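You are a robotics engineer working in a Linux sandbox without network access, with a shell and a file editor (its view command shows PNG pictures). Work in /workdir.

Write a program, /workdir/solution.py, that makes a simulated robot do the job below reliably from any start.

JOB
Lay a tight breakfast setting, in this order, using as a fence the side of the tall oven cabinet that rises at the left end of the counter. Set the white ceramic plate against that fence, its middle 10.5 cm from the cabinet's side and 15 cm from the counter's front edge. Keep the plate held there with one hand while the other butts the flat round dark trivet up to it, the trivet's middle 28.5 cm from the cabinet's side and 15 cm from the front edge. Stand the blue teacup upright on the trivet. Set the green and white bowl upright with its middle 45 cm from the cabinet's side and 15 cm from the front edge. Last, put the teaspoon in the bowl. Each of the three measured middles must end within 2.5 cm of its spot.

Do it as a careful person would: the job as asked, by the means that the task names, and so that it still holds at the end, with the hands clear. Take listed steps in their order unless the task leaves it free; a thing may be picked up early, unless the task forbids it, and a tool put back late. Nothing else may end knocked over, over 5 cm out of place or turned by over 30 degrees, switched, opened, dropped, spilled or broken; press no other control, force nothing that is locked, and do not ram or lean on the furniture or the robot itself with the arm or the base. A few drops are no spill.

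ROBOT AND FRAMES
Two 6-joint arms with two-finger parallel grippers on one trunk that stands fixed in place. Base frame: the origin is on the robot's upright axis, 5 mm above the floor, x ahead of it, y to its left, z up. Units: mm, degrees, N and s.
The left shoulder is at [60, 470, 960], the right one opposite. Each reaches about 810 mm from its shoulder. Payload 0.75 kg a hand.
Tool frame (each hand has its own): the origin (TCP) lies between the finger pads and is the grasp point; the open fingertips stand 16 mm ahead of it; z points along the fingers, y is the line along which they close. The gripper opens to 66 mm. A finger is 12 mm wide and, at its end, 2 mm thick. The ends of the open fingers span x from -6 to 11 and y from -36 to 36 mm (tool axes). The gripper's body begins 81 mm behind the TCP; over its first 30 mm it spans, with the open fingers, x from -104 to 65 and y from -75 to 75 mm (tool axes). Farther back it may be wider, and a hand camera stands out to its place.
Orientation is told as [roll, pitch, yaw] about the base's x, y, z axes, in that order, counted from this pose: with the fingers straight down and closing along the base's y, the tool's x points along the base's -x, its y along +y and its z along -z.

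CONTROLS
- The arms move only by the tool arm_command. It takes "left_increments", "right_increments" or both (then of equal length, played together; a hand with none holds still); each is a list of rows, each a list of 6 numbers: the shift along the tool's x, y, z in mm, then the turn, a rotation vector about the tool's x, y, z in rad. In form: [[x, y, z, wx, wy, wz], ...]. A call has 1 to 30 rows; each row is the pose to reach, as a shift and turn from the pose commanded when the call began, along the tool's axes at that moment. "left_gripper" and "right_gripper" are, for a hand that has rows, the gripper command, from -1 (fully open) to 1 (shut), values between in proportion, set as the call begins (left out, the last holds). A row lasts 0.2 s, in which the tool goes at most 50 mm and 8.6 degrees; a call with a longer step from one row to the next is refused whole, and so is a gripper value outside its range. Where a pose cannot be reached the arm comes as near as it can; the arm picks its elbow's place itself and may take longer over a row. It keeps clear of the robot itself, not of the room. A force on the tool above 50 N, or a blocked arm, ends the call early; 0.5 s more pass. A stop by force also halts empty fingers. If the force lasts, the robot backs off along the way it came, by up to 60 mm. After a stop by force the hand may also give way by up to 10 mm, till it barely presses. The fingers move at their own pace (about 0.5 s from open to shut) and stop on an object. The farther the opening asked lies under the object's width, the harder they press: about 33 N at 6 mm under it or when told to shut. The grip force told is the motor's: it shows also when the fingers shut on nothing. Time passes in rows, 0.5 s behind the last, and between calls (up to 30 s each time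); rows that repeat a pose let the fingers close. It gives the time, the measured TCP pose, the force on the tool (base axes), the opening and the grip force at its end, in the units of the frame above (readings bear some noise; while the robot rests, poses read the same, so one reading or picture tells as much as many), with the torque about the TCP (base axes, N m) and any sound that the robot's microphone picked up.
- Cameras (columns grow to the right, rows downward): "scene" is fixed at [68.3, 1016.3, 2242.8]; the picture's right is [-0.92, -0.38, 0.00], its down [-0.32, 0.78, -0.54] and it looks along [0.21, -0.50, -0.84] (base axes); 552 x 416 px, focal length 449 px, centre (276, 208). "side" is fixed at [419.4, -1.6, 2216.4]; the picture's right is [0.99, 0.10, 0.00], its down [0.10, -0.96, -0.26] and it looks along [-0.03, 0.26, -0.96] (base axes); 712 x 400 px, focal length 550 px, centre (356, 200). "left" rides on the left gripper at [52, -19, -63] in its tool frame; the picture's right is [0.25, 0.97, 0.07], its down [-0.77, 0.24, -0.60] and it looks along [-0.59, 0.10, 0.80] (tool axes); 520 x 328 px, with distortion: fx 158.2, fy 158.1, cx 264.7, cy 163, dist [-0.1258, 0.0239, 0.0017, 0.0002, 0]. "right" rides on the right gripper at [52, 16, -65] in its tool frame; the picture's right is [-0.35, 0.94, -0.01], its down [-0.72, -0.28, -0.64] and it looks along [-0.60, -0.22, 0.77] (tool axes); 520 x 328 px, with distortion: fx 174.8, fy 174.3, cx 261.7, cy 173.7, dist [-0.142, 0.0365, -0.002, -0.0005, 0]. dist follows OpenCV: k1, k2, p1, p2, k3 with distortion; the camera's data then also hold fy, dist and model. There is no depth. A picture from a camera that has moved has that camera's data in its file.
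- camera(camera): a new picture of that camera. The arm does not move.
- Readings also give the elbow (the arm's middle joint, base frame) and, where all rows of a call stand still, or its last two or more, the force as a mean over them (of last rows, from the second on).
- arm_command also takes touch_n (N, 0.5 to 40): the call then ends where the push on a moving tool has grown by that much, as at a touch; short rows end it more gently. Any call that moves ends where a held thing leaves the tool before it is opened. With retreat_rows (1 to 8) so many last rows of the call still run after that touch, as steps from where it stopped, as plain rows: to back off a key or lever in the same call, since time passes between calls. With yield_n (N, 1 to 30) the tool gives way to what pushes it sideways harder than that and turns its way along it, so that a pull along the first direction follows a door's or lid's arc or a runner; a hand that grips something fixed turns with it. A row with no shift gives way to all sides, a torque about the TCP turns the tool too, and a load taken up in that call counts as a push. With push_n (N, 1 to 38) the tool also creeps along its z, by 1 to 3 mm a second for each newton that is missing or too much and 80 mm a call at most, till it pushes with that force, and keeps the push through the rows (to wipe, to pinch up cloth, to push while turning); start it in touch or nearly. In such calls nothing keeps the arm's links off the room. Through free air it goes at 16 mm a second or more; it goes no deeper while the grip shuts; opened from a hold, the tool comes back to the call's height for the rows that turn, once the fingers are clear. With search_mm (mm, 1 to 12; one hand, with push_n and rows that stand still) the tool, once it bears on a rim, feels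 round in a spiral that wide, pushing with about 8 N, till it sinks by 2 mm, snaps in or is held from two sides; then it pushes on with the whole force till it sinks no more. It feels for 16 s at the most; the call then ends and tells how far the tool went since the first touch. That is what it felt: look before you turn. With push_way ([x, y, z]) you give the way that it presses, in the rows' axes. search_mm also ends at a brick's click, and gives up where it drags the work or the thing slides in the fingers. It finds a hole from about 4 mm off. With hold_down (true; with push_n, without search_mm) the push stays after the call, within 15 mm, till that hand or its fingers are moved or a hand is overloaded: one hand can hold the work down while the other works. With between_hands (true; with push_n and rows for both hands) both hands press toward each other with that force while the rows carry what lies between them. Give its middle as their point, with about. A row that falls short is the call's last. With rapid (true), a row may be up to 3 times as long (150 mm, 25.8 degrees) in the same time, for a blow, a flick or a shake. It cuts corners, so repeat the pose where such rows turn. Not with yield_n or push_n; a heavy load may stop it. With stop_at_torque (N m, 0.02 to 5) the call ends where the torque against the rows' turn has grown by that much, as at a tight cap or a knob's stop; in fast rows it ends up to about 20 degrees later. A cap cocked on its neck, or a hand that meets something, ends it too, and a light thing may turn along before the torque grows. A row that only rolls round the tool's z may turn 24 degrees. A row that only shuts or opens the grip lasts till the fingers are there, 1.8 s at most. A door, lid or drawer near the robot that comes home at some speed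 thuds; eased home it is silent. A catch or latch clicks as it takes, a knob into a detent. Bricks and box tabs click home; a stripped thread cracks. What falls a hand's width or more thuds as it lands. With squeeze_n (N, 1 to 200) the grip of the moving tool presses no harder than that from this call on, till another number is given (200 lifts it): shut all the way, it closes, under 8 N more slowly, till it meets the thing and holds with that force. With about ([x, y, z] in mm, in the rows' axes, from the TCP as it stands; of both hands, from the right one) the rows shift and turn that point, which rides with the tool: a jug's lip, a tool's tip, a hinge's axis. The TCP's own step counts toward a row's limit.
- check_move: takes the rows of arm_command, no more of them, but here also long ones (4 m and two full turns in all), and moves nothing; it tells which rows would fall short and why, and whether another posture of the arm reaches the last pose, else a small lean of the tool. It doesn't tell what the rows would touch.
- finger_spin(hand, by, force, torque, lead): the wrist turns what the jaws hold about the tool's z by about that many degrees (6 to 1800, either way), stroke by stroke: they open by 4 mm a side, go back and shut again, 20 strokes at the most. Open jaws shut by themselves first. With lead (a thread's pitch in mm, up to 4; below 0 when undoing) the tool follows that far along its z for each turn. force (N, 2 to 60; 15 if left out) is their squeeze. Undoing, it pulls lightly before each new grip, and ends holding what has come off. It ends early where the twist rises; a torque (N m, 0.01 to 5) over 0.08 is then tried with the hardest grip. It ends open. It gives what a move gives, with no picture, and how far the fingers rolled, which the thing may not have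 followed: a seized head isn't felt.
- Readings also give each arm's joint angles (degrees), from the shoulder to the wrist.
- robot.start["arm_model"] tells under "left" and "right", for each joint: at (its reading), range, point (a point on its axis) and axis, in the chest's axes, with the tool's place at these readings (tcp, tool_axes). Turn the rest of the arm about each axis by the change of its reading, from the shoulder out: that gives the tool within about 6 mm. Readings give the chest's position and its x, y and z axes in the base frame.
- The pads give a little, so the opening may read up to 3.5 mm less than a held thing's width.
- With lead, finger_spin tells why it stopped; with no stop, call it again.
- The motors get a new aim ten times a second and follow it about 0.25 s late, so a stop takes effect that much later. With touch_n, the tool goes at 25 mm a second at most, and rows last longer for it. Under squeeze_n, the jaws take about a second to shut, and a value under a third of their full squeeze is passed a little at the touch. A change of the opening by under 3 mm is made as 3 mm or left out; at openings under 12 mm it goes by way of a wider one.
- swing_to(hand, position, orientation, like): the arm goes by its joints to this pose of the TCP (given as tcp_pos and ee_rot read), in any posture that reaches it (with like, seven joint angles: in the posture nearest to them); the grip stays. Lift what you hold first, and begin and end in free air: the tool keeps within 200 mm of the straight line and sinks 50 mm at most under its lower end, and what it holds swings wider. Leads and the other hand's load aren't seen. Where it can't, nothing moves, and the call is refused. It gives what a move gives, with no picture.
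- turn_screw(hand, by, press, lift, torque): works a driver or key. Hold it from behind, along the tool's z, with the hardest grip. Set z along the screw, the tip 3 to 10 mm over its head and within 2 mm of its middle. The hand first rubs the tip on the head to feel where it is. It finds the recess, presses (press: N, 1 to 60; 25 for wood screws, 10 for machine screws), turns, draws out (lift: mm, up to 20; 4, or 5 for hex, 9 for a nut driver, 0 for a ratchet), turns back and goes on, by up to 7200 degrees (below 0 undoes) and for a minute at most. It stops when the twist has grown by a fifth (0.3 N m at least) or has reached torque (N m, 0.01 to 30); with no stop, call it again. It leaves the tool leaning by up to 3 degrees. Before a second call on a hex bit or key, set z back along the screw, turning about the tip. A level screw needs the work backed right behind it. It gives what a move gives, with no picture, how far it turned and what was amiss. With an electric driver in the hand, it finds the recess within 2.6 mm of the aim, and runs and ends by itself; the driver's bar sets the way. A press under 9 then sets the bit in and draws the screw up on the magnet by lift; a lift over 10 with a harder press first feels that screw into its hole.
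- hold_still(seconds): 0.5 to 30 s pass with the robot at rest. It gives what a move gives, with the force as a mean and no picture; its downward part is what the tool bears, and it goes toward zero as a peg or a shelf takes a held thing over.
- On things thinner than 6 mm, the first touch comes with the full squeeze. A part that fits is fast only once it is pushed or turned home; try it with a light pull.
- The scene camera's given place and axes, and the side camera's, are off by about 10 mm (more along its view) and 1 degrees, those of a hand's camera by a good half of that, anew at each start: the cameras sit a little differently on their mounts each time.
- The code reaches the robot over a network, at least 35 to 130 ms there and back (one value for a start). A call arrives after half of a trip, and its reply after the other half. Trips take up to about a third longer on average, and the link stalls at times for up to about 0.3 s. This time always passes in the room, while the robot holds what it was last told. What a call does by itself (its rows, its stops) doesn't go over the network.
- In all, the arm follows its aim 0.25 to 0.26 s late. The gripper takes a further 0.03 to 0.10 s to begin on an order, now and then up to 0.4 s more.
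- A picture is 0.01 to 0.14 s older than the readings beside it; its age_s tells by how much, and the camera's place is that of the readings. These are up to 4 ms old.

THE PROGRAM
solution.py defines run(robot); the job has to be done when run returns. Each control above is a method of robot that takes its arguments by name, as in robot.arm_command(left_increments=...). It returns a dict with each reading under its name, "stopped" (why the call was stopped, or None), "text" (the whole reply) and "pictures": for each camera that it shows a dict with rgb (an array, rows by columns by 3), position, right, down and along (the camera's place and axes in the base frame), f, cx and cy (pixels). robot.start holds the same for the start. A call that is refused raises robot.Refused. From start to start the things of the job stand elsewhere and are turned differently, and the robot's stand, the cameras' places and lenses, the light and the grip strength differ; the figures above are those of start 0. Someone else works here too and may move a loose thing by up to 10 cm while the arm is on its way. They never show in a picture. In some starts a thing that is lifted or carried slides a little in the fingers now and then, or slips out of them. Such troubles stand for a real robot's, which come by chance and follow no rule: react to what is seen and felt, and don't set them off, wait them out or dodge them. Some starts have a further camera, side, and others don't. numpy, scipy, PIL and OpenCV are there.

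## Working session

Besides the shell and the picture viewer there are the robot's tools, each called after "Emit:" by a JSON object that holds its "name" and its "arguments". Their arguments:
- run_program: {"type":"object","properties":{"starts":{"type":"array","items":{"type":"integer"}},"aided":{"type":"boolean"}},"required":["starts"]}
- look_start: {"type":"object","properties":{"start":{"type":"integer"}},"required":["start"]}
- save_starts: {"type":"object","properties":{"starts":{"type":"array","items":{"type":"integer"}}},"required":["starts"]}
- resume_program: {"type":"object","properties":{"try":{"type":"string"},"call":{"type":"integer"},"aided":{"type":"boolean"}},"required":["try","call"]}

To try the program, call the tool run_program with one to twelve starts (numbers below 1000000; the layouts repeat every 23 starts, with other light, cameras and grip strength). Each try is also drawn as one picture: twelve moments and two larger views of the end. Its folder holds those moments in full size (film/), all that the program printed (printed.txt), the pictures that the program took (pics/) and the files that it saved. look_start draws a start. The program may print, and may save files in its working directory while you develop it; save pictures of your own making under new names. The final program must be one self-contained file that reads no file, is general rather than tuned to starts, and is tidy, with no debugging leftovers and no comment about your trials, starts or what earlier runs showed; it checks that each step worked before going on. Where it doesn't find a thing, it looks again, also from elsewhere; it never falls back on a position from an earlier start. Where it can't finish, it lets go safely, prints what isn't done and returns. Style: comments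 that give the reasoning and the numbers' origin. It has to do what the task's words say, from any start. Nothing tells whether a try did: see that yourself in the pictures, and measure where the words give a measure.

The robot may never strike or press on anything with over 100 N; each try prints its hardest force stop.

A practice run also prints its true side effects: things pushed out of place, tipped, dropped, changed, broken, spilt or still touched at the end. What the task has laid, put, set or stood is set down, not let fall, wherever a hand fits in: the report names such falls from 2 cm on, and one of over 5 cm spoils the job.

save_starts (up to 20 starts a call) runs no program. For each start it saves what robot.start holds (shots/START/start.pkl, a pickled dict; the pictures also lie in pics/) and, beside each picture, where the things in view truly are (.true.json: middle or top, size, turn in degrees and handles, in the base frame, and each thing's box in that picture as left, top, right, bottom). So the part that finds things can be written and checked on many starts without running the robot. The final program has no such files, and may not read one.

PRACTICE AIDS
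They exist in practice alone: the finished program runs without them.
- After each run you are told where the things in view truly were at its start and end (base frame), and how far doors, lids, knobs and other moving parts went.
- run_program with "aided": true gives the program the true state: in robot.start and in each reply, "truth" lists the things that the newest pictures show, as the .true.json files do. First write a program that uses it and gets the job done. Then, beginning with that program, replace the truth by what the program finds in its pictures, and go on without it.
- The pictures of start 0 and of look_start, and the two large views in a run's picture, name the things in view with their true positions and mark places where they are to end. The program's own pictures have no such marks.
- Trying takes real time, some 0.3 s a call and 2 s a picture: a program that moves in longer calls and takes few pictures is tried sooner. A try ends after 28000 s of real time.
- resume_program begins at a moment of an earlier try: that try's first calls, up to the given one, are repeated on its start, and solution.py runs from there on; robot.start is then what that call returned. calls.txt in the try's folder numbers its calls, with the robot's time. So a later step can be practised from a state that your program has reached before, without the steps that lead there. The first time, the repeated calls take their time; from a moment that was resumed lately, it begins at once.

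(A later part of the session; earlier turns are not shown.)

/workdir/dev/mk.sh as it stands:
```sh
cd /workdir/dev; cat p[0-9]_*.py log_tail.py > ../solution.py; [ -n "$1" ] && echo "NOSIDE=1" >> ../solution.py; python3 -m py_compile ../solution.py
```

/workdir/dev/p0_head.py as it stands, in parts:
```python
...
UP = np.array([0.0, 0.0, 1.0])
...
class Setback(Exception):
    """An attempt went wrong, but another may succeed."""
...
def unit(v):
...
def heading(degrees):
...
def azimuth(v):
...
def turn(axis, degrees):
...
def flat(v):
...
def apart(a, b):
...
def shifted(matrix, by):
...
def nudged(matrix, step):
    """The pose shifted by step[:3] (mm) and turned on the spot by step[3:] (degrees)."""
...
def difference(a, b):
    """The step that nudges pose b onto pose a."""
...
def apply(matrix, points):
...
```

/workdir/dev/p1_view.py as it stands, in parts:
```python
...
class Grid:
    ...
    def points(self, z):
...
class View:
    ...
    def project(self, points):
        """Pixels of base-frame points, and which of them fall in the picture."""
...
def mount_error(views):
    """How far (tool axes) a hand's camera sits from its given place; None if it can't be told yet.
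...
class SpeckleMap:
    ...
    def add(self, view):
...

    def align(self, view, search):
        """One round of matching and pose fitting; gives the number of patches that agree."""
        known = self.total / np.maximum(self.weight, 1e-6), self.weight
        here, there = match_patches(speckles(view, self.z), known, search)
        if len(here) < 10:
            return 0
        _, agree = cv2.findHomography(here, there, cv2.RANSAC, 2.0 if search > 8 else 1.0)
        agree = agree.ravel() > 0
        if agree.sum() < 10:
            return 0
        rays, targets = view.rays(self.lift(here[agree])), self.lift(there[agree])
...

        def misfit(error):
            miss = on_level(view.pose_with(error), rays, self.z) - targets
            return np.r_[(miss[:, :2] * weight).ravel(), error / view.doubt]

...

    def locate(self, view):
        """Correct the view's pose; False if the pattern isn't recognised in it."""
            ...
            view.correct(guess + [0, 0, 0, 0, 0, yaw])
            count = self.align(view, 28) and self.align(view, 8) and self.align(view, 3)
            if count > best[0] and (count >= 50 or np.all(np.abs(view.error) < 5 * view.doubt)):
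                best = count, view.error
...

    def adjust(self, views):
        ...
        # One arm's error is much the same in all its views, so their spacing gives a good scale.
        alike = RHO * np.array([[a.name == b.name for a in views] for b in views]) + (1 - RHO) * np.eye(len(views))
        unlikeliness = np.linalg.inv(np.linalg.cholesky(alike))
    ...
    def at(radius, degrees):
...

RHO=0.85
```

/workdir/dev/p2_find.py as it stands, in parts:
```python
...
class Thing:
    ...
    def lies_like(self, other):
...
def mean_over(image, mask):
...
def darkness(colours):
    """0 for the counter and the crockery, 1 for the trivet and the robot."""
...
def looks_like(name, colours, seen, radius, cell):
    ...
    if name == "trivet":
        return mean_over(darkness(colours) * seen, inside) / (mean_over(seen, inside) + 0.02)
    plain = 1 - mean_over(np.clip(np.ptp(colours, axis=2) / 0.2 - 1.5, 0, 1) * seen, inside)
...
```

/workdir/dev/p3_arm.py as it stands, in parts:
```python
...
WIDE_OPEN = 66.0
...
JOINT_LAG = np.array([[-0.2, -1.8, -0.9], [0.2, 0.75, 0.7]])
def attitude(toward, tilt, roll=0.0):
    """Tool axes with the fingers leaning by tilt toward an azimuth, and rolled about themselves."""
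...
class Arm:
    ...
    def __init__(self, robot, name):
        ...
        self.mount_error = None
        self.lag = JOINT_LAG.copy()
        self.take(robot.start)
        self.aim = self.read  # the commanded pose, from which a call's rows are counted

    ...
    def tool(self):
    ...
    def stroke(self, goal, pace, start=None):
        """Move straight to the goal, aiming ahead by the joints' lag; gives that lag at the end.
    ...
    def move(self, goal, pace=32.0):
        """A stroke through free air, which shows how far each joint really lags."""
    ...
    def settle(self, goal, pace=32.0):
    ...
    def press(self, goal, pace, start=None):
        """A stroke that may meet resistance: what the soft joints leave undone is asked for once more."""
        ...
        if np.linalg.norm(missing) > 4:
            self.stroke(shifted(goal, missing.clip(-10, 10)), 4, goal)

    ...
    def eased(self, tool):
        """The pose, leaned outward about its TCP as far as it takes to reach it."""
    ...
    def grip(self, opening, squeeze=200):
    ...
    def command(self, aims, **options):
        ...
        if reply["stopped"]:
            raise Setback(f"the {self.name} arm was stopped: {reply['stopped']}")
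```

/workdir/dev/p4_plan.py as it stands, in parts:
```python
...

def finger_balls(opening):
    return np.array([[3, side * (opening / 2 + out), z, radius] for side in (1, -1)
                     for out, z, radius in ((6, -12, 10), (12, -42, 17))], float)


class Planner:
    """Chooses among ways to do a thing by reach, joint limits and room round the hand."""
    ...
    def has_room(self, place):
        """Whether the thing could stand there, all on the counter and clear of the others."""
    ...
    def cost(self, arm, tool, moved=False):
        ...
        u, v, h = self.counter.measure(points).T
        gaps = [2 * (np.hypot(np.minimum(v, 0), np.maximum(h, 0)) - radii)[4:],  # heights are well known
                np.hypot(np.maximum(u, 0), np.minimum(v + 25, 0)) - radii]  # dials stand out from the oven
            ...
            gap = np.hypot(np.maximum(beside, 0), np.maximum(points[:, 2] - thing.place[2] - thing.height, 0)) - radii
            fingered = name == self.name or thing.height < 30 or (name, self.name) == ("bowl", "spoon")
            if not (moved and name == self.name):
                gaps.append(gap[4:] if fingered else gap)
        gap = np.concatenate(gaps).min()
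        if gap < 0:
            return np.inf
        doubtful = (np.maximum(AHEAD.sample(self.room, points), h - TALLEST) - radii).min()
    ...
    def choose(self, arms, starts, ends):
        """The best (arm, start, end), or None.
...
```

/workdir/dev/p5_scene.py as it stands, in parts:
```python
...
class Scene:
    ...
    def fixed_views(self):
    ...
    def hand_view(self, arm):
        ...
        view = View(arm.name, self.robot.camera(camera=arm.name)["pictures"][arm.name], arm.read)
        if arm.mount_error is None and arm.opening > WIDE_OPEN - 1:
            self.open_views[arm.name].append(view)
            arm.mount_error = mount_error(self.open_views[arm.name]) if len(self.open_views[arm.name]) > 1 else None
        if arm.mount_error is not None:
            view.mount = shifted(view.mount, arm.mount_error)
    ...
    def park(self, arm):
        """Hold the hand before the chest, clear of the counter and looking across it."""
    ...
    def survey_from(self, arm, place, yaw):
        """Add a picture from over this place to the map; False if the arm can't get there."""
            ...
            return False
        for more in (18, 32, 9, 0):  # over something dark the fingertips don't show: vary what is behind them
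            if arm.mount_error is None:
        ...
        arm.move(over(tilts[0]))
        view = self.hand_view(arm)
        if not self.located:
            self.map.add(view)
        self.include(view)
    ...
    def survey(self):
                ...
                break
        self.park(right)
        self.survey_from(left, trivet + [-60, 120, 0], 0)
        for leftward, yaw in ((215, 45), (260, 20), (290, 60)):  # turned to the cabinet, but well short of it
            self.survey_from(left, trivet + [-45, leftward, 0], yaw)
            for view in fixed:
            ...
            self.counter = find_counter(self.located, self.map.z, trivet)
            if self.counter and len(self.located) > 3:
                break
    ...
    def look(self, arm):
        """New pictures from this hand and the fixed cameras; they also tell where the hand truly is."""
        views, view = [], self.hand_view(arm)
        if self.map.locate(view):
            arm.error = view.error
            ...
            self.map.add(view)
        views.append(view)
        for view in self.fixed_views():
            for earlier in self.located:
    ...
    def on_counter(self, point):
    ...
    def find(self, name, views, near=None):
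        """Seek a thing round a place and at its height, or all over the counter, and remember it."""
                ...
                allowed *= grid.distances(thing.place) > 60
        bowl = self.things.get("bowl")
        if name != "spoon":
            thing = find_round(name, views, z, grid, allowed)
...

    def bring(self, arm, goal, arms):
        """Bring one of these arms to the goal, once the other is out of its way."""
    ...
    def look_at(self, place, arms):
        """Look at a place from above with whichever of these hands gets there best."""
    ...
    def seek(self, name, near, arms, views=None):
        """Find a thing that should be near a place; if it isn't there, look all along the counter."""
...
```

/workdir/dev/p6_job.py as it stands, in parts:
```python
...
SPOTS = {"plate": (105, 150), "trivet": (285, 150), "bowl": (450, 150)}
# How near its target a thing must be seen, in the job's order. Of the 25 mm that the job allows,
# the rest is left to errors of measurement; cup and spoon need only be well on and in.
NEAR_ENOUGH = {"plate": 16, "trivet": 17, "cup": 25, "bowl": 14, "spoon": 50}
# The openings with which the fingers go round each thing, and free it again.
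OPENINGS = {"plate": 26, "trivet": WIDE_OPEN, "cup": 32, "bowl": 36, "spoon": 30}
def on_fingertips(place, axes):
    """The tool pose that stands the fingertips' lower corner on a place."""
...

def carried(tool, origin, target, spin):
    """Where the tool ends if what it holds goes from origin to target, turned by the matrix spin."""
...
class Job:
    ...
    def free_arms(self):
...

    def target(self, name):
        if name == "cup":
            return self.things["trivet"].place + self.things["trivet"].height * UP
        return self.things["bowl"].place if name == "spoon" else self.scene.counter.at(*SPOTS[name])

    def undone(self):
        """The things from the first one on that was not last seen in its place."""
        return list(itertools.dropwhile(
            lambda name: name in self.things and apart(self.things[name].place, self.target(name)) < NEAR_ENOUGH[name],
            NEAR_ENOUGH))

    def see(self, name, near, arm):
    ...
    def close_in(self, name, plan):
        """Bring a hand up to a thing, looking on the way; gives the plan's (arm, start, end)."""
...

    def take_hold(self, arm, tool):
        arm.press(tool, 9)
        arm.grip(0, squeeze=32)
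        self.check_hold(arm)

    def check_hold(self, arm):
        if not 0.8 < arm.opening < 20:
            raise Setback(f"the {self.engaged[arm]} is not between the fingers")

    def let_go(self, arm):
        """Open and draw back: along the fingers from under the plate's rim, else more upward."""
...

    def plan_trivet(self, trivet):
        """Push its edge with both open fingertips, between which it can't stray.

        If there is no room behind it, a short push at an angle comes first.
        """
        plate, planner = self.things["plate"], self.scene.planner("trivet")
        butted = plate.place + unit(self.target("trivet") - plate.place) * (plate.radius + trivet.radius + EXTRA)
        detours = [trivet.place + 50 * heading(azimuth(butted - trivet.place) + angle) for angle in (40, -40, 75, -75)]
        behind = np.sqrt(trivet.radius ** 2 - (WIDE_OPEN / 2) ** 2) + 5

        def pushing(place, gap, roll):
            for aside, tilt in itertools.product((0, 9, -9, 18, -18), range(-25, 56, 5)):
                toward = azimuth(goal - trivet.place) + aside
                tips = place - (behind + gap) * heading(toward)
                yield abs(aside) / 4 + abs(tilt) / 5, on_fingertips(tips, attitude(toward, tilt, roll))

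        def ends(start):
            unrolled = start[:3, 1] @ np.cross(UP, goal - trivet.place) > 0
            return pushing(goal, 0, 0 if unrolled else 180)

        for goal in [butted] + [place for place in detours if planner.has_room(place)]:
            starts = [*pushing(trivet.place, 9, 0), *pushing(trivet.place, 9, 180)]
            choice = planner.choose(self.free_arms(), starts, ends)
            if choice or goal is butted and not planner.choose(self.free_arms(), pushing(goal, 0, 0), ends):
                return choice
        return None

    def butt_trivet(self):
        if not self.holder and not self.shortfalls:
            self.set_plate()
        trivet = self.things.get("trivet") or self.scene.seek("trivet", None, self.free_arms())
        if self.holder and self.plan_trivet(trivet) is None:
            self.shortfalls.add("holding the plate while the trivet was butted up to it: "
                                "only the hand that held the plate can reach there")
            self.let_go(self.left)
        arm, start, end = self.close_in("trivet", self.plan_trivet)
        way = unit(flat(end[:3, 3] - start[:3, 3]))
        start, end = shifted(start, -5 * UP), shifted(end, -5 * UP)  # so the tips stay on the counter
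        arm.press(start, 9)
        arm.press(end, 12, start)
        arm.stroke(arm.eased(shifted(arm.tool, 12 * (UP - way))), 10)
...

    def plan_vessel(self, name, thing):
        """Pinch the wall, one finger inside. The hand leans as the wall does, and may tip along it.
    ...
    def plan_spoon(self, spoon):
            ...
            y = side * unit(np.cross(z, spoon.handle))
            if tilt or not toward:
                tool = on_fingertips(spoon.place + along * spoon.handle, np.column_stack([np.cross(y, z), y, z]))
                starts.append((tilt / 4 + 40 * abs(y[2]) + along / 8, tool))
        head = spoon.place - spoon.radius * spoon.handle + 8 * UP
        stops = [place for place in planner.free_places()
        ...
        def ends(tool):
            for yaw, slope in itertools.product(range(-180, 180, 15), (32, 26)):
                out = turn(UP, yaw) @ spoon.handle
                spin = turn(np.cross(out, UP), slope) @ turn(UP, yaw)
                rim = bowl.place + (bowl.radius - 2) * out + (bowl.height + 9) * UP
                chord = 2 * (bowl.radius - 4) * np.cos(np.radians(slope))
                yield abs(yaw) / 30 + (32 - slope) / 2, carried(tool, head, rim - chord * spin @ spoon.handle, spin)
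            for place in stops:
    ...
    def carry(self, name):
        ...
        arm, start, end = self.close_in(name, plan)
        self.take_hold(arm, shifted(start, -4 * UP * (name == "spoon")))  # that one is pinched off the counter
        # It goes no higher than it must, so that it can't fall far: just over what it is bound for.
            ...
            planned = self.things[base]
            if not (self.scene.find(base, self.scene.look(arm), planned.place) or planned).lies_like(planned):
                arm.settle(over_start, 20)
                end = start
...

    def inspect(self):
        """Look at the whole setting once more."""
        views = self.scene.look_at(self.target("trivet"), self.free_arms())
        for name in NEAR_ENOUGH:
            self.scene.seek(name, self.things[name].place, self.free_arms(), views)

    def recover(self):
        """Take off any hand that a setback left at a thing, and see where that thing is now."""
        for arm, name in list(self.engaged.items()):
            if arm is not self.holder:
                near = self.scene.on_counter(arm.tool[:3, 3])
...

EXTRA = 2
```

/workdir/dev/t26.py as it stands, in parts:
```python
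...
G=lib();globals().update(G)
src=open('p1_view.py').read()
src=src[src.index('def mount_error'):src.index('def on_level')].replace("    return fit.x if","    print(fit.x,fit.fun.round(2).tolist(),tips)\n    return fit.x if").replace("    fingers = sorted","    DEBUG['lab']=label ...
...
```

View /workdir/dev/o.png

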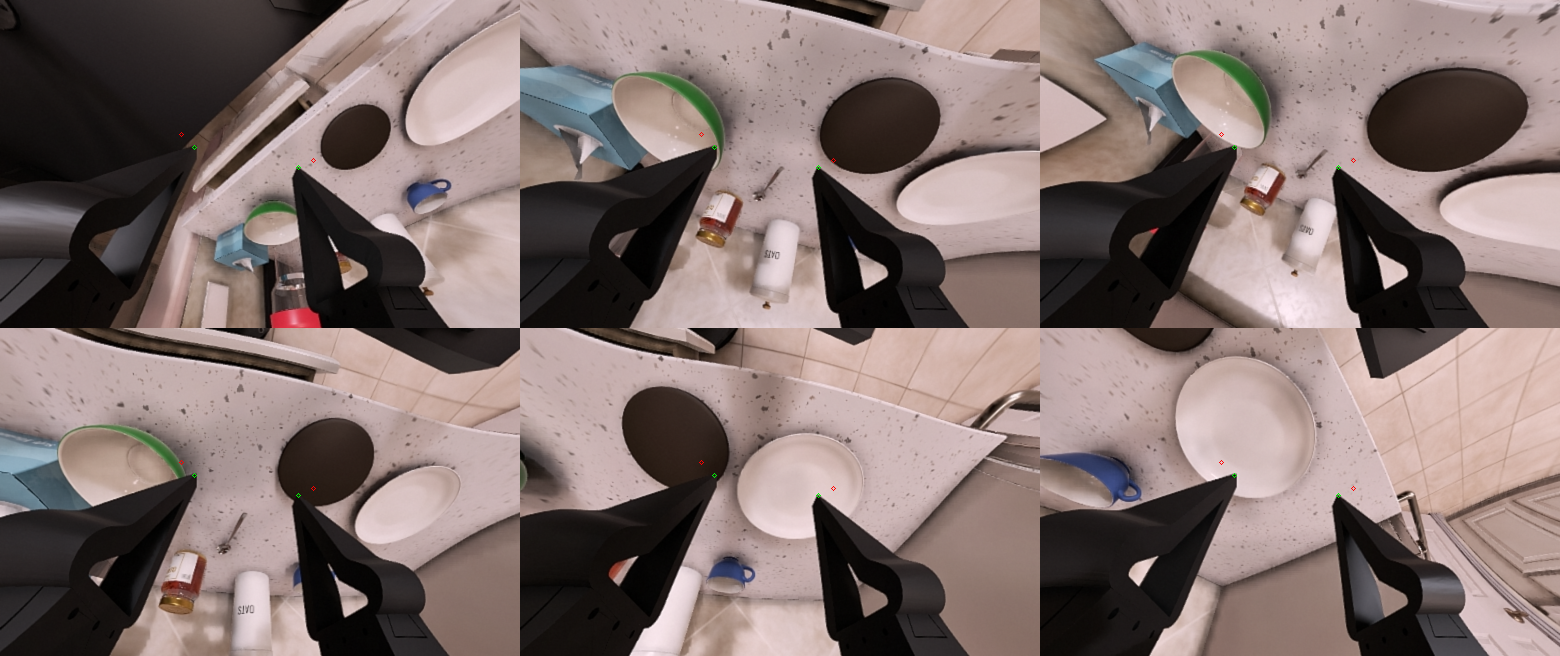

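```bash
cd /workdir/dev && cat > ed.py <<'E'
def sub(f,a,b):
    s=open(f).read(); assert s.count(a)==1,(f,a,s.count(a)); open(f,'w').write(s.replace(a,b))
def between(f,a,b,new):
    s=open(f).read(); i=s.index(a); j=s.index(b,i) if b else len(s); open(f,'w').write(s[:i]+new+s[j:])
E
python3 - <<'E'
from ed import *
# ---- views
sub('p1_view.py','\n\nRHO=0.85','\n')
sub('p1_view.py',"alike = RHO * np.array([[a.name == b.name for a in views] for b in views]) + (1 - RHO) * np.eye(len(views))",
 "alike = 0.85 * np.array([[a.name == b.name for a in views] for b in views]) + 0.15 * np.eye(len(views))")
sub('p1_view.py',"def align(self, view, search):","def align(self, view, guess, search):")
sub('p1_view.py',"error / view.doubt]","(error - guess) / view.doubt]")
sub('p1_view.py',"""            count = self.align(view, 28) and self.align(view, 8) and self.align(view, 3)
            if count > best[0] and (count >= 50 or np.all(np.abs(view.error) < 5 * view.doubt)):""",
"""            count = self.align(view, guess, 28) and self.align(view, guess, 8) and self.align(view, guess, 3)
            if count > best[0] and (count >= 50 or np.all(np.abs(view.error - guess) < 5 * view.doubt)):""")
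# ---- arm
sub('p3_arm.py',"        self.lag = JOINT_LAG.copy()\n","        self.lag = JOINT_LAG.copy()\n        self.stops = 0\n")
sub('p3_arm.py',"""            raise Setback(f"the {self.name} arm was stopped: {reply['stopped']}")""",
"""            self.stops += 1  # an arm that keeps meeting things has a wrong idea of the room
            raise (Setback if self.stops < 3 else Trouble)(f"the {self.name} arm's move was stopped")""")
# ---- scene
between('p5_scene.py','        if arm.mount_error is None and arm.opening','        if arm.mount_error is not None:','''        if arm.mount_error is None and arm.opening > WIDE_OPEN - 1:
            self.open_views[arm.name].append(view)
            arm.mount_error = mount_error(self.open_views[arm.name])
''')
sub('p5_scene.py',"for more in (18, 32, 9, 0):","for more in (18, 32, 9, 42, 25, 0):")
sub('p5_scene.py',"""                break
        self.park(right)
        self.survey_from(left, trivet + [-60, 120, 0], 0)
""","""                self.survey_from(arm, trivet + [-70, -250, 0], 0)
                break
        self.park(right)
        for leftward in (20, 120):
            self.survey_from(left, trivet + [-60, leftward, 0], 0)
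""")
sub('p5_scene.py',"if self.counter and len(self.located) > 3:","if self.counter and sum(view.name == left.name for view in self.located) > 1:")
sub('p5_scene.py',"""        views, view = [], self.hand_view(arm)
        if self.map.locate(view):""","""        view = self.hand_view(arm)
        view.doubt /= 2  # the error of the arm's last view is a good guess
        if self.map.locate(view):""")
sub('p5_scene.py',"        views.append(view)\n        for view in self.fixed_views():","        views = [view]\n        for view in self.fixed_views():")
sub('p5_scene.py',"""        bowl = self.things.get("bowl")
""","""        # To the distant cameras alone, even the robot's elbow can pass for the trivet.
        allowed *= np.any([view.on_hand & view.project(grid.points(z))[1] for view in views], axis=0)
        bowl = self.things.get("bowl")
""")
sub('p5_scene.py',"""    def bring(self""",'''    def recheck(self, name, views):
        """Like find, for a thing at rest: a few mm of difference are the measuring's, not a move."""
        before = self.things[name]
        thing = views and self.find(name, views, before.place)
        if thing and apart(thing.place, before.place) < 10:
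            thing = self.things[name] = before
        return thing

    def bring(self''')
sub('p2_find.py',"""        return mean_over(darkness(colours) * seen, inside) / (mean_over(seen, inside) + 0.02)""",
"""        dark = mean_over(darkness(colours) * seen, inside) / (mean_over(seen, inside) + 0.02)
        return np.clip((dark - 0.2) / 0.4, 0, 1)  # the cup may cover a third of it""")
# ---- planner
between('p4_plan.py','def finger_balls','class Planner','''def finger_balls(opening):
    return np.array([[3, side * (opening / 2 + out), z, radius] for side in (1, -1)
                     for out, z, radius in ((1, 10, 4), (6, -12, 10), (12, -42, 17))], float)


''')
sub('p4_plan.py',"""        gaps = [2 * (np.hypot(np.minimum(v, 0), np.maximum(h, 0)) - radii)[4:],""","""        gaps = [2 * (np.hypot(np.minimum(v, 0), np.maximum(h, 0)) - radii)[6:],""")
between('p4_plan.py','            fingered =','        gap = np.concatenate','''            if not (moved and name == self.name):
                gaps.append(gap[6:])
            if name not in (self.name, "spoon") and (name, self.name) != ("bowl", "spoon"):
                gaps.append(3 * gap[:6])  # the fingers are placed more exactly than the rest
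''')
# ---- job
sub('p6_job.py','\n\nEXTRA = 2\n','')
between('p6_job.py','# How near its target','# The openings','''# These measures leave 5 mm between the plate's rim and the trivet, which is closed up.
BUTTED = SPOTS["trivet"][0] - SPOTS["plate"][0] - 4
# How near its target a thing must be seen, in the job's order. Of the 25 mm that the job allows,
# the rest is left to errors of measurement; cup and spoon need only be well on and in.
NEAR_ENOUGH = {"plate": 11, "trivet": 11, "cup": 25, "bowl": 14, "spoon": 50}
''')
between('p6_job.py','    def target','    def undone','''    def target(self, name):
        counter, things = self.scene.counter, self.things
        if name == "plate":
            return counter.at(things["plate"].radius, SPOTS["plate"][1])
        if name == "trivet":
            return things["plate"].place + BUTTED * unit(counter.at(*SPOTS["trivet"]) - things["plate"].place)
        if name == "cup":
            return things["trivet"].place + things["trivet"].height * UP
        return counter.at(*SPOTS["bowl"]) if name == "bowl" else things["bowl"].place

''')
between('p6_job.py','    def plan_trivet','    def plan_vessel','''    def plan_trivet(self, trivet):
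        """Push its edge with both open fingertips, between which it can't stray.

        If there is no room behind it, a short push at an angle comes first.
        """
        planner, butted = self.scene.planner("trivet"), self.target("trivet")
        detours = [trivet.place + 50 * heading(azimuth(butted - trivet.place) + angle) for angle in (40, -40, 75, -75)]

        def pushing(place, gap, roll):
            for aside, tilt in itertools.product((0, 9, -9, 18, -18), range(-25, 56, 5)):
                toward = azimuth(goal - trivet.place) + aside
                tips = place - (lead_of(trivet) + gap) * heading(toward)
                yield abs(aside) / 4 + abs(tilt) / 5, on_fingertips(tips, attitude(toward, tilt, roll))

        def ends(start):
            unrolled = start[:3, 1] @ np.cross(UP, goal - trivet.place) > 0
            return pushing(goal, 0, 0 if unrolled else 180)

        for goal in [butted] + [place for place in detours if planner.has_room(place)]:
            starts = [*pushing(trivet.place, 9, 0), *pushing(trivet.place, 9, 180)]
            choice = planner.choose(self.free_arms(), starts, ends)
            if choice or goal is butted and not planner.choose(self.free_arms(), pushing(goal, 0, 0), ends):
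                return choice
        return None

    def push_trivet(self):
        arm, start, end = self.close_in("trivet", self.plan_trivet)
        way = unit(np.cross(end[:3, 1], UP))
        way *= np.sign(way @ (end[:3, 3] - start[:3, 3]))
        goal = self.scene.on_counter(apply(end, 16 * UP) + lead_of(self.things["trivet"]) * way)
        # The edge is only 10 mm high, and fingers that drag jam: feel for the counter, then keep just over it.
        arm.stroke(shifted(start, -2 * UP), 9)
        rise = (np.clip(arm.tool[2, 3] - start[2, 3], -1, 5) + 2) * UP
        start, end = shifted(start, rise), shifted(end, rise - 20 * way)
        count = int(apart(start[:3, 3], end[:3, 3]) / 50) + 1  # each stroke makes good what the last one strayed
        for share in np.arange(count + 1) / count:
            arm.move(nudged(start, share * difference(end, start)), 12)
        # Stop short and measure, for the trivet would slide on under the plate's rim.
        rest = goal - self.see("trivet", goal - 20 * way, arm).place
        if np.linalg.norm(rest - 20 * way) > 20:
            raise Setback("the trivet has not come along with the fingers")
        arm.settle(shifted(arm.tool, rest + (end[2, 3] - arm.tool[2, 3]) * UP), 5)
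        arm.stroke(arm.eased(shifted(arm.tool, 12 * (UP - way))), 10)
        self.let_go(arm)
        views = self.scene.look(arm)
        self.scene.seek("trivet", goal, self.free_arms(), views)
        self.scene.recheck("plate", views)

    def butt_trivet(self):
        """Push the trivet with the free hand; only if that can't reach is the plate let go first."""
        trivet = self.things.get("trivet") or self.scene.seek("trivet", None, self.free_arms())
        if self.holder and self.plan_trivet(trivet) is None:
            self.shortfalls.add("holding the plate while the trivet was butted up to it: "
                                "only the hand that held the plate can reach there")
            self.let_go(self.holder)
        self.push_trivet()

''')
sub('p6_job.py','''def carried(''','''def lead_of(trivet):
    """How far the trivet's middle lies ahead of two open, 12 mm wide fingertips that touch its edge."""
    return np.sqrt(trivet.radius ** 2 - (WIDE_OPEN / 2) ** 2) + 5


def carried(''')
sub('p6_job.py',"""            if not (self.scene.find(base, self.scene.look(arm), planned.place) or planned).lies_like(planned):
""","""            self.scene.recheck(base, self.scene.look(arm))
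            if self.things[base] is not planned:
""")
between('p6_job.py','    def inspect','    def recover','''    def inspect(self):
        """Look at the whole setting once more."""
        views = self.scene.look_at(self.target("trivet"), self.free_arms())
        for name in NEAR_ENOUGH:
            if not self.scene.recheck(name, views):
                views = self.scene.look_at(self.scene.on_counter(self.things[name].place), self.free_arms())
                if not self.scene.recheck(name, views):
                    self.shortfalls.add(f"making sure at the end that the {name} is still in its place")

''')
sub('p6_job.py',"            if tilt or not toward:","            if (tilt or not toward) and abs(y[2]) < 0.22:  # both fingertips have to be down at the counter")
sub('p6_job.py',"""            for yaw, slope in itertools.product(range(-180, 180, 15), (32, 26)):
                out = turn(UP, yaw) @ spoon.handle
                spin = turn(np.cross(out, UP), slope) @ turn(UP, yaw)
""","""            for yaw, slope, roll in itertools.product(range(-180, 180, 15), (32, 26), (0, 20, -20)):
                out = turn(UP, yaw) @ spoon.handle
                spin = turn(np.cross(out, UP), slope) @ turn(out, roll) @ turn(UP, yaw)
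""")
sub('p6_job.py',"""                yield abs(yaw) / 30 + (32 - slope) / 2, carried(tool, head, rim - chord * spin @ spoon.handle, spin)""",
"""                dislike = abs(yaw) / 30 + (32 - slope) / 2 + abs(roll) / 2
                yield dislike, carried(tool, head, rim - chord * spin @ spoon.handle, spin)""")
E
tail -c 300 p1_view.py; tail -c 200 p6_job.py; (python3 t21.py 0 > a0.txt & python3 t21.py 1 > a1.txt; wait); cat a0.txt a1.txt
```

```text
 / 0.6, -0.5, 1)
                 for a in range(0, 360, 15)]
        score = blur(np.nan_to_num(votes).mean(0), 1.0)
        index = np.unravel_index(score.argmax(), grid.shape)
        if score[index] > best[0]:
            best = float(score[index]), np.r_[grid.place(index), z]
    return best


blem}.")
    missing = sorted(job.shortfalls) + [f"putting the {name} in its place" for name in job.undone()]
    print("Not done: " + "; ".join(missing) + "." if missing else "The setting is laid.")
0 | l c32 40/-30>40/-97 | l c15 0/-62>0/-100 | l c2 6/20>6/-5  | l c5 20/32>20/-8  | l c18 20/67>12/51  | 2s
1 | l c10 45/-29>45/-51 | r c22 0/39>45/34 | r c50 60/-27>60/-16  | r c5 20/-1>20/-33  | r c30 45/75>13/12  | 3s
2 | l c11 45/-22>45/-38 | r c17 0/40>25/31 | r c24 45/34>45/5  | r c10 22/-11>22/-11  | r c24 10/-28>31/-3  | 3s
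3 | l c10 45/-26>45/-45 | r c15 0/34>15/24 | r c17 35/-28>35/-48  | r c8 21/-19>21/-21  | r c42 10/21>35/6  | 3s
4 | l c11 45/-17>45/-30 | r c21 10/46>30/40 | r c23 45/8>45/-13  | r c4 20/-1>20/-29  | r c74 25/1>50/10  | 2s
5 | l c29 45/108>45/47 | l c17 0/-66>5/-102 | l c14 12/-48>12/-71  | l c5 20/31>20/-13  | l c8 5/11>27/-4  | 2s
6 | l c16 45/-17>45/-46 | r c20 0/18>45/15 | l c31 50/-19>50/-34  | r c12 21/31>21/28  | r c27 10/-64>31/-19  | 3s
7 | l c11 45/-32>45/-64 | r c25 0/38>50/20 | l c18 40/21>40/23  | r c14 21/73>21/43  | r c115 35/3>35/-6 [700. 100.]r c30 5/-1>34/-59  | 5s
8 | l c13 45/-43>45/-69 | r c21 0/31>45/27 | r c155 50/-9>50/-28 [420. 150.]l c18 35/28>35/14  | r c12 22/37>22/19  | r c85 30/-2>30/-5 [700. 100.]r c15 5/-4>31/-7  | 4s
9 | l c11 45/-21>45/-38 | r c24 10/42>35/26 | r c37 60/41>60/19  | r c5 20/-5>20/-33  | r c37 35/-50>25/-39  | 2s
10 | l c11 45/-16>45/-28 | r c17 10/40>15/31 | r c26 50/25>50/6  | r c8 20/-11>20/-10  | r c17 10/-28>31/-14  | 2s
11 | l c11 45/-25>45/-47 | r c22 15/31>35/28 | l c23 45/24>45/33  | r c11 22/-25>22/7  | NONE  | 2s
12 | l c10 45/-24>45/-38 | r c12 0/39>0/22 | r c10 26/-17>26/-39  | r c6 20/-18>20/-38  | r c8 5/-36>27/-48  | 2s
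13 | l c10 45/-22>45/-39 | r c27 20/40>45/39 | r c37 60/8>60/-17  | r c12 21/43>21/27  | r c42 10/72>29/26  | 2s
14 | l c22 45/-17>45/-64 | l c15 0/-60>0/-88 | l c6 16/10>16/-9  | l c5 20/37>20/10  | l c92 35/-2>35/15 [620. 100.]l c9 5/12>27/-8  | 3s
15 | l c11 45/-18>45/-30 | r c20 15/44>20/37 | r c26 50/18>50/-4  | r c4 20/2>20/-27  | NONE  | 2s
16 | l c22 45/-2>45/-69 | l c14 0/-50>0/-84 | l c3 8/9>8/3  | l c5 20/44>20/8  | l c53 10/-64>29/-4  | 2s
17 | l c32 40/-25>40/-92 | l c15 0/-61>0/-98 | l c2 6/10>6/-22  | l c5 20/29>20/-7  | l c14 15/31>17/16  | 2s
18 | l c10 45/-34>45/-58 | r c19 0/34>35/28 | r c33 60/23>60/-2  | r c11 21/-14>21/10  | r c78 15/-22>41/-13  | 4s
19 | l c10 45/-22>45/-40 | r c20 5/46>30/35 | r c26 50/-4>50/-31  | r c10 21/-7>21/1  | r c38 35/7>6/-1  | 2s
20 | l c10 45/-36>45/-61 | r c19 0/33>35/27 | r c33 60/8>60/-14  | r c11 22/-11>22/7  | r c32 25/68>19/60  | 3s
21 | l c10 45/-26>45/-47 | r c19 0/37>35/30 | r c30 55/-7>55/-29  | r c11 22/-13>22/4  | r c27 5/-122>27/-9  | 3s
22 | l c11 45/-24>45/-41 | r c18 10/35>20/28 | r c20 40/-26>40/-49  | r c5 20/3>20/-29  | r c102 20/-109>45/-110  | 2s
0 | l c31 40/-30>40/-97 | l c16 0/-62>0/-100 | l c2 6/20>6/-5  | l c5 20/32>20/-8  | l c19 15/65>18/49  | 2s
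1 | l c10 45/-29>45/-51 | r c22 0/39>45/34 | r c53 60/49>60/21  | r c5 20/-1>20/-33  | r c31 50/77>18/13  | 2s
2 | l c11 45/-22>45/-38 | r c16 0/40>20/30 | r c22 40/-35>40/-45  | r c9 21/-21>21/-7  | r c18 10/-28>31/-3  | 3s
3 | l c10 45/-26>45/-45 | r c16 0/34>20/25 | r c22 45/-4>45/-26  | r c10 21/-9>21/-12  | r c59 15/23>41/8  | 3s
4 | l c10 45/-17>45/-30 | r c21 10/46>30/40 | r c22 45/8>45/-13  | r c4 20/-1>20/-29  | r c78 25/1>50/10  | 2s
5 | l c29 40/106>40/49 | l c17 0/-66>5/-102 | l c14 6/80>6/56  | l c5 20/31>20/-13  | l c7 0/11>26/-4  | 2s
6 | l c16 45/-17>45/-46 | r c21 0/18>45/15 | l c30 50/28>50/35  | r c12 22/21>22/18  | r c25 10/-64>31/-19  | 2s
7 | l c11 45/-32>45/-64 | r c25 0/38>50/20 | l c21 45/10>45/11  | r c14 22/63>22/34  | r c115 35/3>35/-6 [700. 100.]r c25 0/-3>32/-45  | 5s
8 | l c12 45/-43>45/-69 | r c21 0/31>45/27 | r c155 50/-9>50/-28 [420. 150.]l c21 45/17>45/3  | r c12 21/48>21/29  | r c85 25/-2>25/-5 [700. 100.]r c17 5/-4>31/-7  | 5s
9 | l c11 45/-21>45/-38 | r c24 10/42>40/38 | r c36 60/41>60/19  | r c5 20/-5>20/-33  | r c39 35/-50>25/-39  | 2s
10 | l c11 45/-16>45/-28 | r c18 10/40>15/31 | r c26 50/12>50/-7  | r c8 21/-20>21/-19  | r c18 10/-28>31/-14  | 2s
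11 | l c10 45/-25>45/-47 | r c21 15/31>30/28 | l c27 50/25>50/35  | r c10 21/-25>21/6  | r c31 15/94>26/84  | 2s
12 | l c11 45/-24>45/-38 | r c12 0/39>0/22 | r c12 26/-29>26/-51  | r c6 20/-8>20/-29  | r c9 5/-36>27/-48  | 2s
13 | l c11 45/-22>45/-39 | r c26 20/40>45/39 | r c35 60/8>60/-17  | r c12 20/-55>20/-81  | r c35 10/72>29/26  | 2s
14 | l c21 45/-17>45/-64 | l c15 0/-60>0/-88 | l c8 21/21>21/2  | l c4 20/37>20/10  | l c98 40/-2>40/19 [660. 100.]l c13 5/15>31/-9  | 2s
15 | l c11 45/-18>45/-30 | r c21 15/44>25/38 | r c29 50/-16>50/-38  | r c4 20/2>20/-27  | NONE  | 2s
16 | l c23 45/-2>45/-69 | l c14 0/-50>0/-84 | l c3 8/9>8/3  | l c5 21/42>21/7  | l c35 10/-62>35/-4  | 2s
17 | l c28 40/-25>40/-92 | l c15 0/-61>0/-98 | l c2 8/11>8/-23  | l c4 20/29>20/-7  | l c14 15/31>17/16  | 2s
18 | l c11 45/-34>45/-58 | r c20 0/34>40/28 | r c41 60/47>60/22  | r c12 22/7>22/17  | r c90 15/-22>41/5  | 3s
19 | l c11 45/-22>45/-40 | r c20 5/46>30/35 | r c26 50/9>50/-18  | r c10 21/-17>21/7  | r c38 35/7>6/-1  | 2s
20 | l c10 45/-36>45/-61 | r c20 0/33>40/28 | r c39 60/8>60/-14  | r c12 22/-21>22/12  | r c35 25/68>19/77  | 3s
21 | l c10 45/-26>45/-47 | r c19 0/37>35/30 | r c33 60/29>60/6  | r c11 21/32>21/14  | r c26 40/69>8/8  | 3s
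22 | l c11 45/-24>45/-41 | r c17 10/35>15/28 | r c19 40/-2>40/-24  | r c5 20/3>20/-29  | r c57 15/68>38/12  | 2s
```

```bash
cd /workdir/runs; grep -B22 -A32 "spoon is not between the fingers\.$" 015_start7/log.txt | cut -c1-200; grep -h "find spoon" 014_*/log.txt 015_start[3,5,8]/log.txt 015_start15/log.txt| cut -c1-110
```

```text
  locate right 222 [-5.1  7.7  3.5 -3.2 -2.8  5.6]
  find spoon OK 0.72 r75.0 [700.  96.   0.] 32 TRUE [700.  88.] z[-1. 14.] tilt 0 yaw -150.0
  plan 35 right (array([697., 100.,  17.]), array([ 3., -9.,  0., 32.])) (array([429., 169.,  64.]), array([ 31., -19.,   0.,  62.]))
   #244 mv r [700.  34. 165.] miss [ 0.  -0.6  1.4 -0.  -0.2  0.1] J [ 52 -10   0 106 -35  62  30] o 65.5
   #245 mv r [702.  85. 165.] miss [-0.2  0.7 -0.5 -0.  -0.2  0.4] J [33 10  0 74  1 87  6] o 65.5
   #246 mv r [702.  85. 105.] miss [-0.6 -1.5 -0.1 -0.1  0.4  0.2] J [33 10  0 86  1 76  6] o 65.5
  locate right 218 [-2.2  2.1  0.  -1.7 -3.6  5.4]
  find spoon OK 0.73 r75.0 [701.  94.   0.] 30 TRUE [700.  88.] z[-1. 14.] tilt 0 yaw -150.0
  plan 38 right (array([681., 115.,  15.]), array([-22., -13.,   0.,  30.])) (array([409., 124.,  74.]), array([ 39.,  -8.,   0., 113.]))
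   #251 mv r [709.  88. 165.] miss [ 1.4  0.5 -1.1  0.1 -0.2  0.2] J [33 10  0 74  1 88  6] o 65.5
   #252 mv r [649.  96. 165.] miss [ 1.4  1.3  0.2  0.4 -0.4  0.4] J [ 47  36   0  34 -22 117  13] o 65.5
   #253 mv r [648.  96.  96.] miss [-0.1  0.6 -6.4 -1.   0.5  0.3] J [ 47  34   0  54 -20 104  18] o 65.5
  locate right 262 [-3.   4.5  0.8 -1.2 -1.3  5.7]
  find spoon OK 0.79 r75.0 [703.  93.   0.] 34 TRUE [700.  88.] z[-1. 14.] tilt 0 yaw -150.0
  plan 34 right (array([681., 113.,  15.]), array([-22., -13.,   0.,  34.])) (array([411., 120.,  74.]), array([ 38.,  -6.,   0., 116.]))
   #258 grip r (30,) {} 29.7 [645.  95.  90.]
   #259 mv r [665. 103.  55.] miss [-0.  -0.8 -0.3  0.1  0.2  0. ] J [ 45  30   0  66 -21  93  18] o 29.7
  locate right 273 [-2.4  4.4  0.8 -1.3 -1.3  6. ]
  find spoon OK 0.71 r75.0 [703.  93.   0.] 34 TRUE [700.  88.] z[-1. 14.] tilt 0 yaw -150.0
   #264 mv r [681. 112.  11.] miss [-2.   3.  10.9  0.3 -0.4  0.7] J [ 44  30   0  73 -22  85  19] o 29.0
   #265 mv r [684. 114.   1.] miss [-4.   5.9 20.5  0.9 -1.   1.2] J [ 44  29   0  74 -22  84  19] o 28.7
   #266 grip r (0,) {'squeeze': 32} 0.0 [678. 112.  21.]
PRINT Setback: the spoon is not between the fingers.
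   #267 grip r (30,) {} 28.3 [683. 116.  21.]
   #268 mv r [673. 109.  66.] miss [ 2.   1.7  1.5  0.4 -0.2  0.1] J [ 45  28   0  67 -23  91  17] o 30.1
   #269 mv r [647.  93. 131.] miss [ 0.7  1.7 -4.   0.  -0.4  0.2] J [ 48  30   0  53 -23 104  15] o 30.1
   #270 grip r (66.0,) {} 66.1 [645.  94. 128.]
  locate right 260 [-2.9  4.5  1.1 -1.5 -1.4  5.5]
  find spoon OK 0.69 r75.0 [706. 101.   0.] 36 TRUE [707.  93.] z[-4. 18.] tilt 13 yaw -148.0
  plan 34 right (array([696., 104.,  15.]), array([-22., -13.,   0.,  35.])) (array([427., 140.,  64.]), array([ 29., -16.,   0., 105.]))
   #275 mv r [663.  85.  96.] miss [ 0.   0.4  2.4 -0.2 -0.3  0.2] J [ 47  27   0  64 -22  99  15] o 66.1
  locate right 240 [-2.8  4.2  1.5 -1.3 -1.3  5.8]
  find spoon OK 0.83 r75.0 [709.  98.   0.] 34 TRUE [707.  93.] z[-4. 18.] tilt 13 yaw -148.0
  plan 33 right (array([687., 117.,  15.]), array([-22., -13.,   0.,  34.])) (array([411., 120.,  74.]), array([ 38.,  -6.,   0., 116.]))
   #280 grip r (30,) {} 30.1 [663.  85.  99.]
   #281 mv r [671. 108.  55.] miss [-0.7 -1.6 -3.1 -0.7  0.5  0.3] J [ 44  30   0  67 -22  93  17] o 30.1
   #282 mv r [671. 108.  55.] miss [ 0.9 -1.1 -3.9 -0.5  0.3  0.2] J [ 44  30   0  67 -22  92  17] o 30.1
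   #283 mv r [671. 108.  55.] miss [ 1.9  1.1  1.1  0.2 -0.3  0.2] J [ 44  30   0  66 -22  92  17] o 30.1
  locate right 289 [-2.6  4.8  1.1 -1.5 -1.2  6. ]
  find spoon OK 0.72 r70.0 [711.  94.   0.] 36 TRUE [707.  93.] z[-4. 18.] tilt 13 yaw -148.0
   #288 mv r [690. 114.  11.] miss [-1.5  3.4 11.4  0.9 -0.9  0.6] J [ 43  28   0  76 -22  83  19] o 29.7
   #289 mv r [693. 115.   1.] miss [-3.   6.6 21.2  1.7 -1.5  0.9] J [ 43  28   0  77 -22  82  19] o 29.4
   #290 grip r (0,) {'squeeze': 32} 5.9 [690. 115.  18.]
   #291 mv r [690. 114. 128.] miss [ 2.3  1.3  4.1  1.2 -1.   0.2] J [ 42  27   0  57 -22 102  11] o 5.9
   #292 mv r [690. 114. 128.] miss [ 2.7  2.1 -0.5  0.2 -0.2  0.3] J [ 42  28   0  56 -22 103  10] o 5.9
   #293 mv r [690. 114. 128.] miss [ 1.9  1.1 -2.2 -0.1  0.1  0.4] J [ 42  28   0  56 -22 103  10] o 5.9
   #294 mv r [413. 119. 128.] miss [ 0.1 -1.   2.  -0.2 -0.5  0.2] J [ 48  43   0  36  20  64 -66] o 5.9
  locate right 259 [-1.8  3.9 -0.3 -0.6 -5.8  3.3]
  find bowl OK 0.78 r75.0 [451. 157.  -0.]  TRUE [450. 154.] z[ 0. 68.] tilt 0 yaw -1.0 HELD TRUE [425. 131.] z[ 64. 149.] tilt 30 yaw -60.0
   #299 mv r [411. 120.  71.] miss [ 1.7 -1.2  1.2  0.  -0.8  0. ] J [ 47  50   0  31  24  68 -68] o 1.8
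   #300 grip r (30,) {} 29.7 [412. 122.  72.]
   #301 mv r [431. 118. 113.] miss [-0.3 -0.7 -6.5 -0.8  0.1  0.2] J [ 46  45   0  36  24  70 -68] o 29.7
   #302 mv r [475. 110. 162.] miss [ 0.1 -1.7  2.6 -0.1 -0.2  0.1] J [ 43  34   0  43  25  74 -70] o 29.7
   #303 grip r (66.0,) {} 65.5 [478. 109. 164.]
  locate right 251 [-0.9  3.2 -0.9 -0.3 -5.6  3.3]
  find spoon OK 0.64 r70.0 [655. 249.   0.] -98 TRUE [645. 239.] z[ 0. 13.] tilt 0 yaw 83.0 
  find spoon OK 0.82 r75.0 [659. 248.   0.] -98 TRUE [645. 239.] z[ 0. 13.] tilt 0 yaw 83.0 
  find spoon OK 0.67 r65.0 [653. 250.   0.] -100 TRUE [645. 239.] z[ 0. 13.] tilt 0 yaw 83.0 
  find spoon NO 0.28 r65.0 [471. 173.  45.] 174 TRUE [464. 161.] z[-1. 89.] tilt 38 yaw 156.0 
  find spoon OK 0.42 r75.0 [619. 306.   0.] -100 TRUE [615. 298.] z[ 0. 14.] tilt 0 yaw 80.0 
  find spoon OK 0.66 r70.0 [614. 311.   0.] 78 TRUE [615. 298.] z[ 0. 14.] tilt 0 yaw 80.0 
  find spoon OK 0.73 r75.0 [619. 306.   0.] -102 TRUE [615. 298.] z[ 0. 14.] tilt 0 yaw 80.0 
  find spoon OK 0.71 r75.0 [620. 308.   0.] -100 TRUE [615. 298.] z[ 0. 14.] tilt 0 yaw 80.0 
  find spoon OK 0.56 r70.0 [618. 308.   0.] -100 TRUE [615. 298.] z[ 0. 14.] tilt 0 yaw 80.0 
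  find spoon NO 0.29 r65.0 [468. 149.  47.] -34 TRUE [473. 165.] z[ 2. 91.] tilt 33 yaw 125.0 
  find spoon OK 0.61 r70.0 [625. 288.   0.] -8 TRUE [630. 285.] z[ 0. 14.] tilt 0 yaw 171.0 
  find spoon OK 0.78 r70.0 [625. 285.   0.] -8 TRUE [630. 285.] z[ 0. 14.] tilt 0 yaw 171.0 
  find spoon OK 0.60 r65.0 [625. 284.   0.] -8 TRUE [630. 285.] z[ 0. 14.] tilt 0 yaw 171.0 
  find spoon OK 0.51 r75.0 [442. 175.  44.] 36 TRUE [442. 174.] z[ 0. 91.] tilt 34 yaw -144.0 
  find spoon OK 0.46 r70.0 [498. 290.   0.] 56 TRUE [506. 294.] z[ 0. 14.] tilt 0 yaw -130.0
  find spoon OK 0.45 r75.0 [492. 292.   0.] 52 TRUE [506. 294.] z[ 0. 14.] tilt 0 yaw -130.0
  find spoon OK 0.42 r75.0 [492. 291.   0.] 52 TRUE [506. 294.] z[ 0. 14.] tilt 0 yaw -130.0
  find spoon OK 1.00 r0.0 [459. 141.   0.]  TRUE [443. 161.] z[ 2. 93.] tilt 34 yaw -128.0
  find spoon OK 0.66 r75.0 [624. 291.   0.] 166 TRUE [633. 287.] z[-1. 14.] tilt 0 yaw -13.0
  find spoon OK 0.82 r75.0 [623. 290.   0.] 166 TRUE [633. 287.] z[-1. 14.] tilt 0 yaw -13.0
  find spoon OK 0.62 r75.0 [623. 288.   0.] 166 TRUE [633. 287.] z[-1. 14.] tilt 0 yaw -13.0
  find spoon OK 1.00 r0.0 [456. 144.  -0.]  TRUE [454. 113.] z[ 1. 94.] tilt 33 yaw -13.0
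  find spoon OK 1.00 r0.0 [455. 144.  -0.]  TRUE [454. 113.] z[ 1. 94.] tilt 33 yaw -13.0
  find spoon OK 0.49 r75.0 [617. 280.   0.] 20 TRUE [618. 281.] z[ 0. 15.] tilt 0 yaw -160.0
  find spoon OK 0.65 r75.0 [618. 277.   0.] 20 TRUE [618. 281.] z[ 0. 15.] tilt 0 yaw -160.0
  find spoon OK 0.59 r75.0 [620. 280.   0.] 20 TRUE [618. 281.] z[ 0. 15.] tilt 0 yaw -160.0
  find spoon OK 0.76 r75.0 [693. 105.   0.] 20 TRUE [695. 102.] z[-5. 20.] tilt 18 yaw -161.0
  find spoon OK 0.80 r75.0 [695. 104.   0.] 16 TRUE [695. 102.] z[-5. 20.] tilt 18 yaw -161.0
  find spoon OK 0.59 r75.0 [693. 104.   0.] 20 TRUE [695. 102.] z[-5. 20.] tilt 18 yaw -161.0
  find spoon OK 1.00 r0.0 [449. 156.   0.]  TRUE [434. 177.] z[ 2. 95.] tilt 33 yaw -143.0
  find spoon OK 1.00 r0.0 [450. 155.   0.]  TRUE [434. 177.] z[ 2. 95.] tilt 33 yaw -143.0
  find spoon OK 0.54 r75.0 [572. 328.   0.] -44 TRUE [550. 327.] z[ 0. 14.] tilt 0 yaw 140.0
  find spoon OK 0.65 r75.0 [574. 330.   0.] -44 TRUE [550. 327.] z[ 0. 14.] tilt 0 yaw 140.0
  find spoon OK 0.66 r65.0 [565. 322.   0.] -46 TRUE [550. 327.] z[ 0. 14.] tilt 0 yaw 140.0
  find spoon OK 1.00 r0.0 [446. 154.  -0.]  TRUE [462. 156.] z[ 1. 90.] tilt 34 yaw 118.0
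```

```bash
cd /workdir/dev && python3 - <<'E'
from ed import *
sub('p6_job.py',"            if (tilt or not toward) and abs(y[2]) < 0.22:  # both fingertips have to be down at the counter","            if (tilt or not toward) and abs(y[2]) < 0.6:")
between('p6_job.py',"                tool = on_fingertips(spoon.place + along","        head = spoon.place",'''                # Where one fingertip is higher, it could pass over the handle: the lower one shall sweep it in.
                tips = spoon.place + along * spoon.handle + 8 * y[2] * flat(y)
                tool = on_fingertips(tips, np.column_stack([np.cross(y, z), y, z]))
                starts.append((tilt / 4 + 40 * abs(y[2]) + 100 * y[2] ** 2 + along / 4, tool))
''')
between('p6_job.py',"    def take_hold","    def check_hold",'''    def take_hold(self, arm, tool):
        if self.engaged[arm] == "spoon":  # pinched off the counter, where an open finger may hold the hand up
            arm.stroke(shifted(tool, (arm.opening / 2 * abs(tool[2, 1]) - 2) * UP), 9)
            arm.grip(14)
            tool = shifted(tool, -3 * UP)
        arm.press(tool, 9)
        arm.grip(0, squeeze=32)
        self.check_hold(arm)

''')
sub('p6_job.py','''self.take_hold(arm, shifted(start, -4 * UP * (name == "spoon")))  # that one is pinched off the counter''','self.take_hold(arm, start)')
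sub('p3_arm.py',"missing.clip(-10, 10)","missing.clip([-10, -10, -6], 10)")
E
sh mk.sh 1
```

```text
(no output)
```

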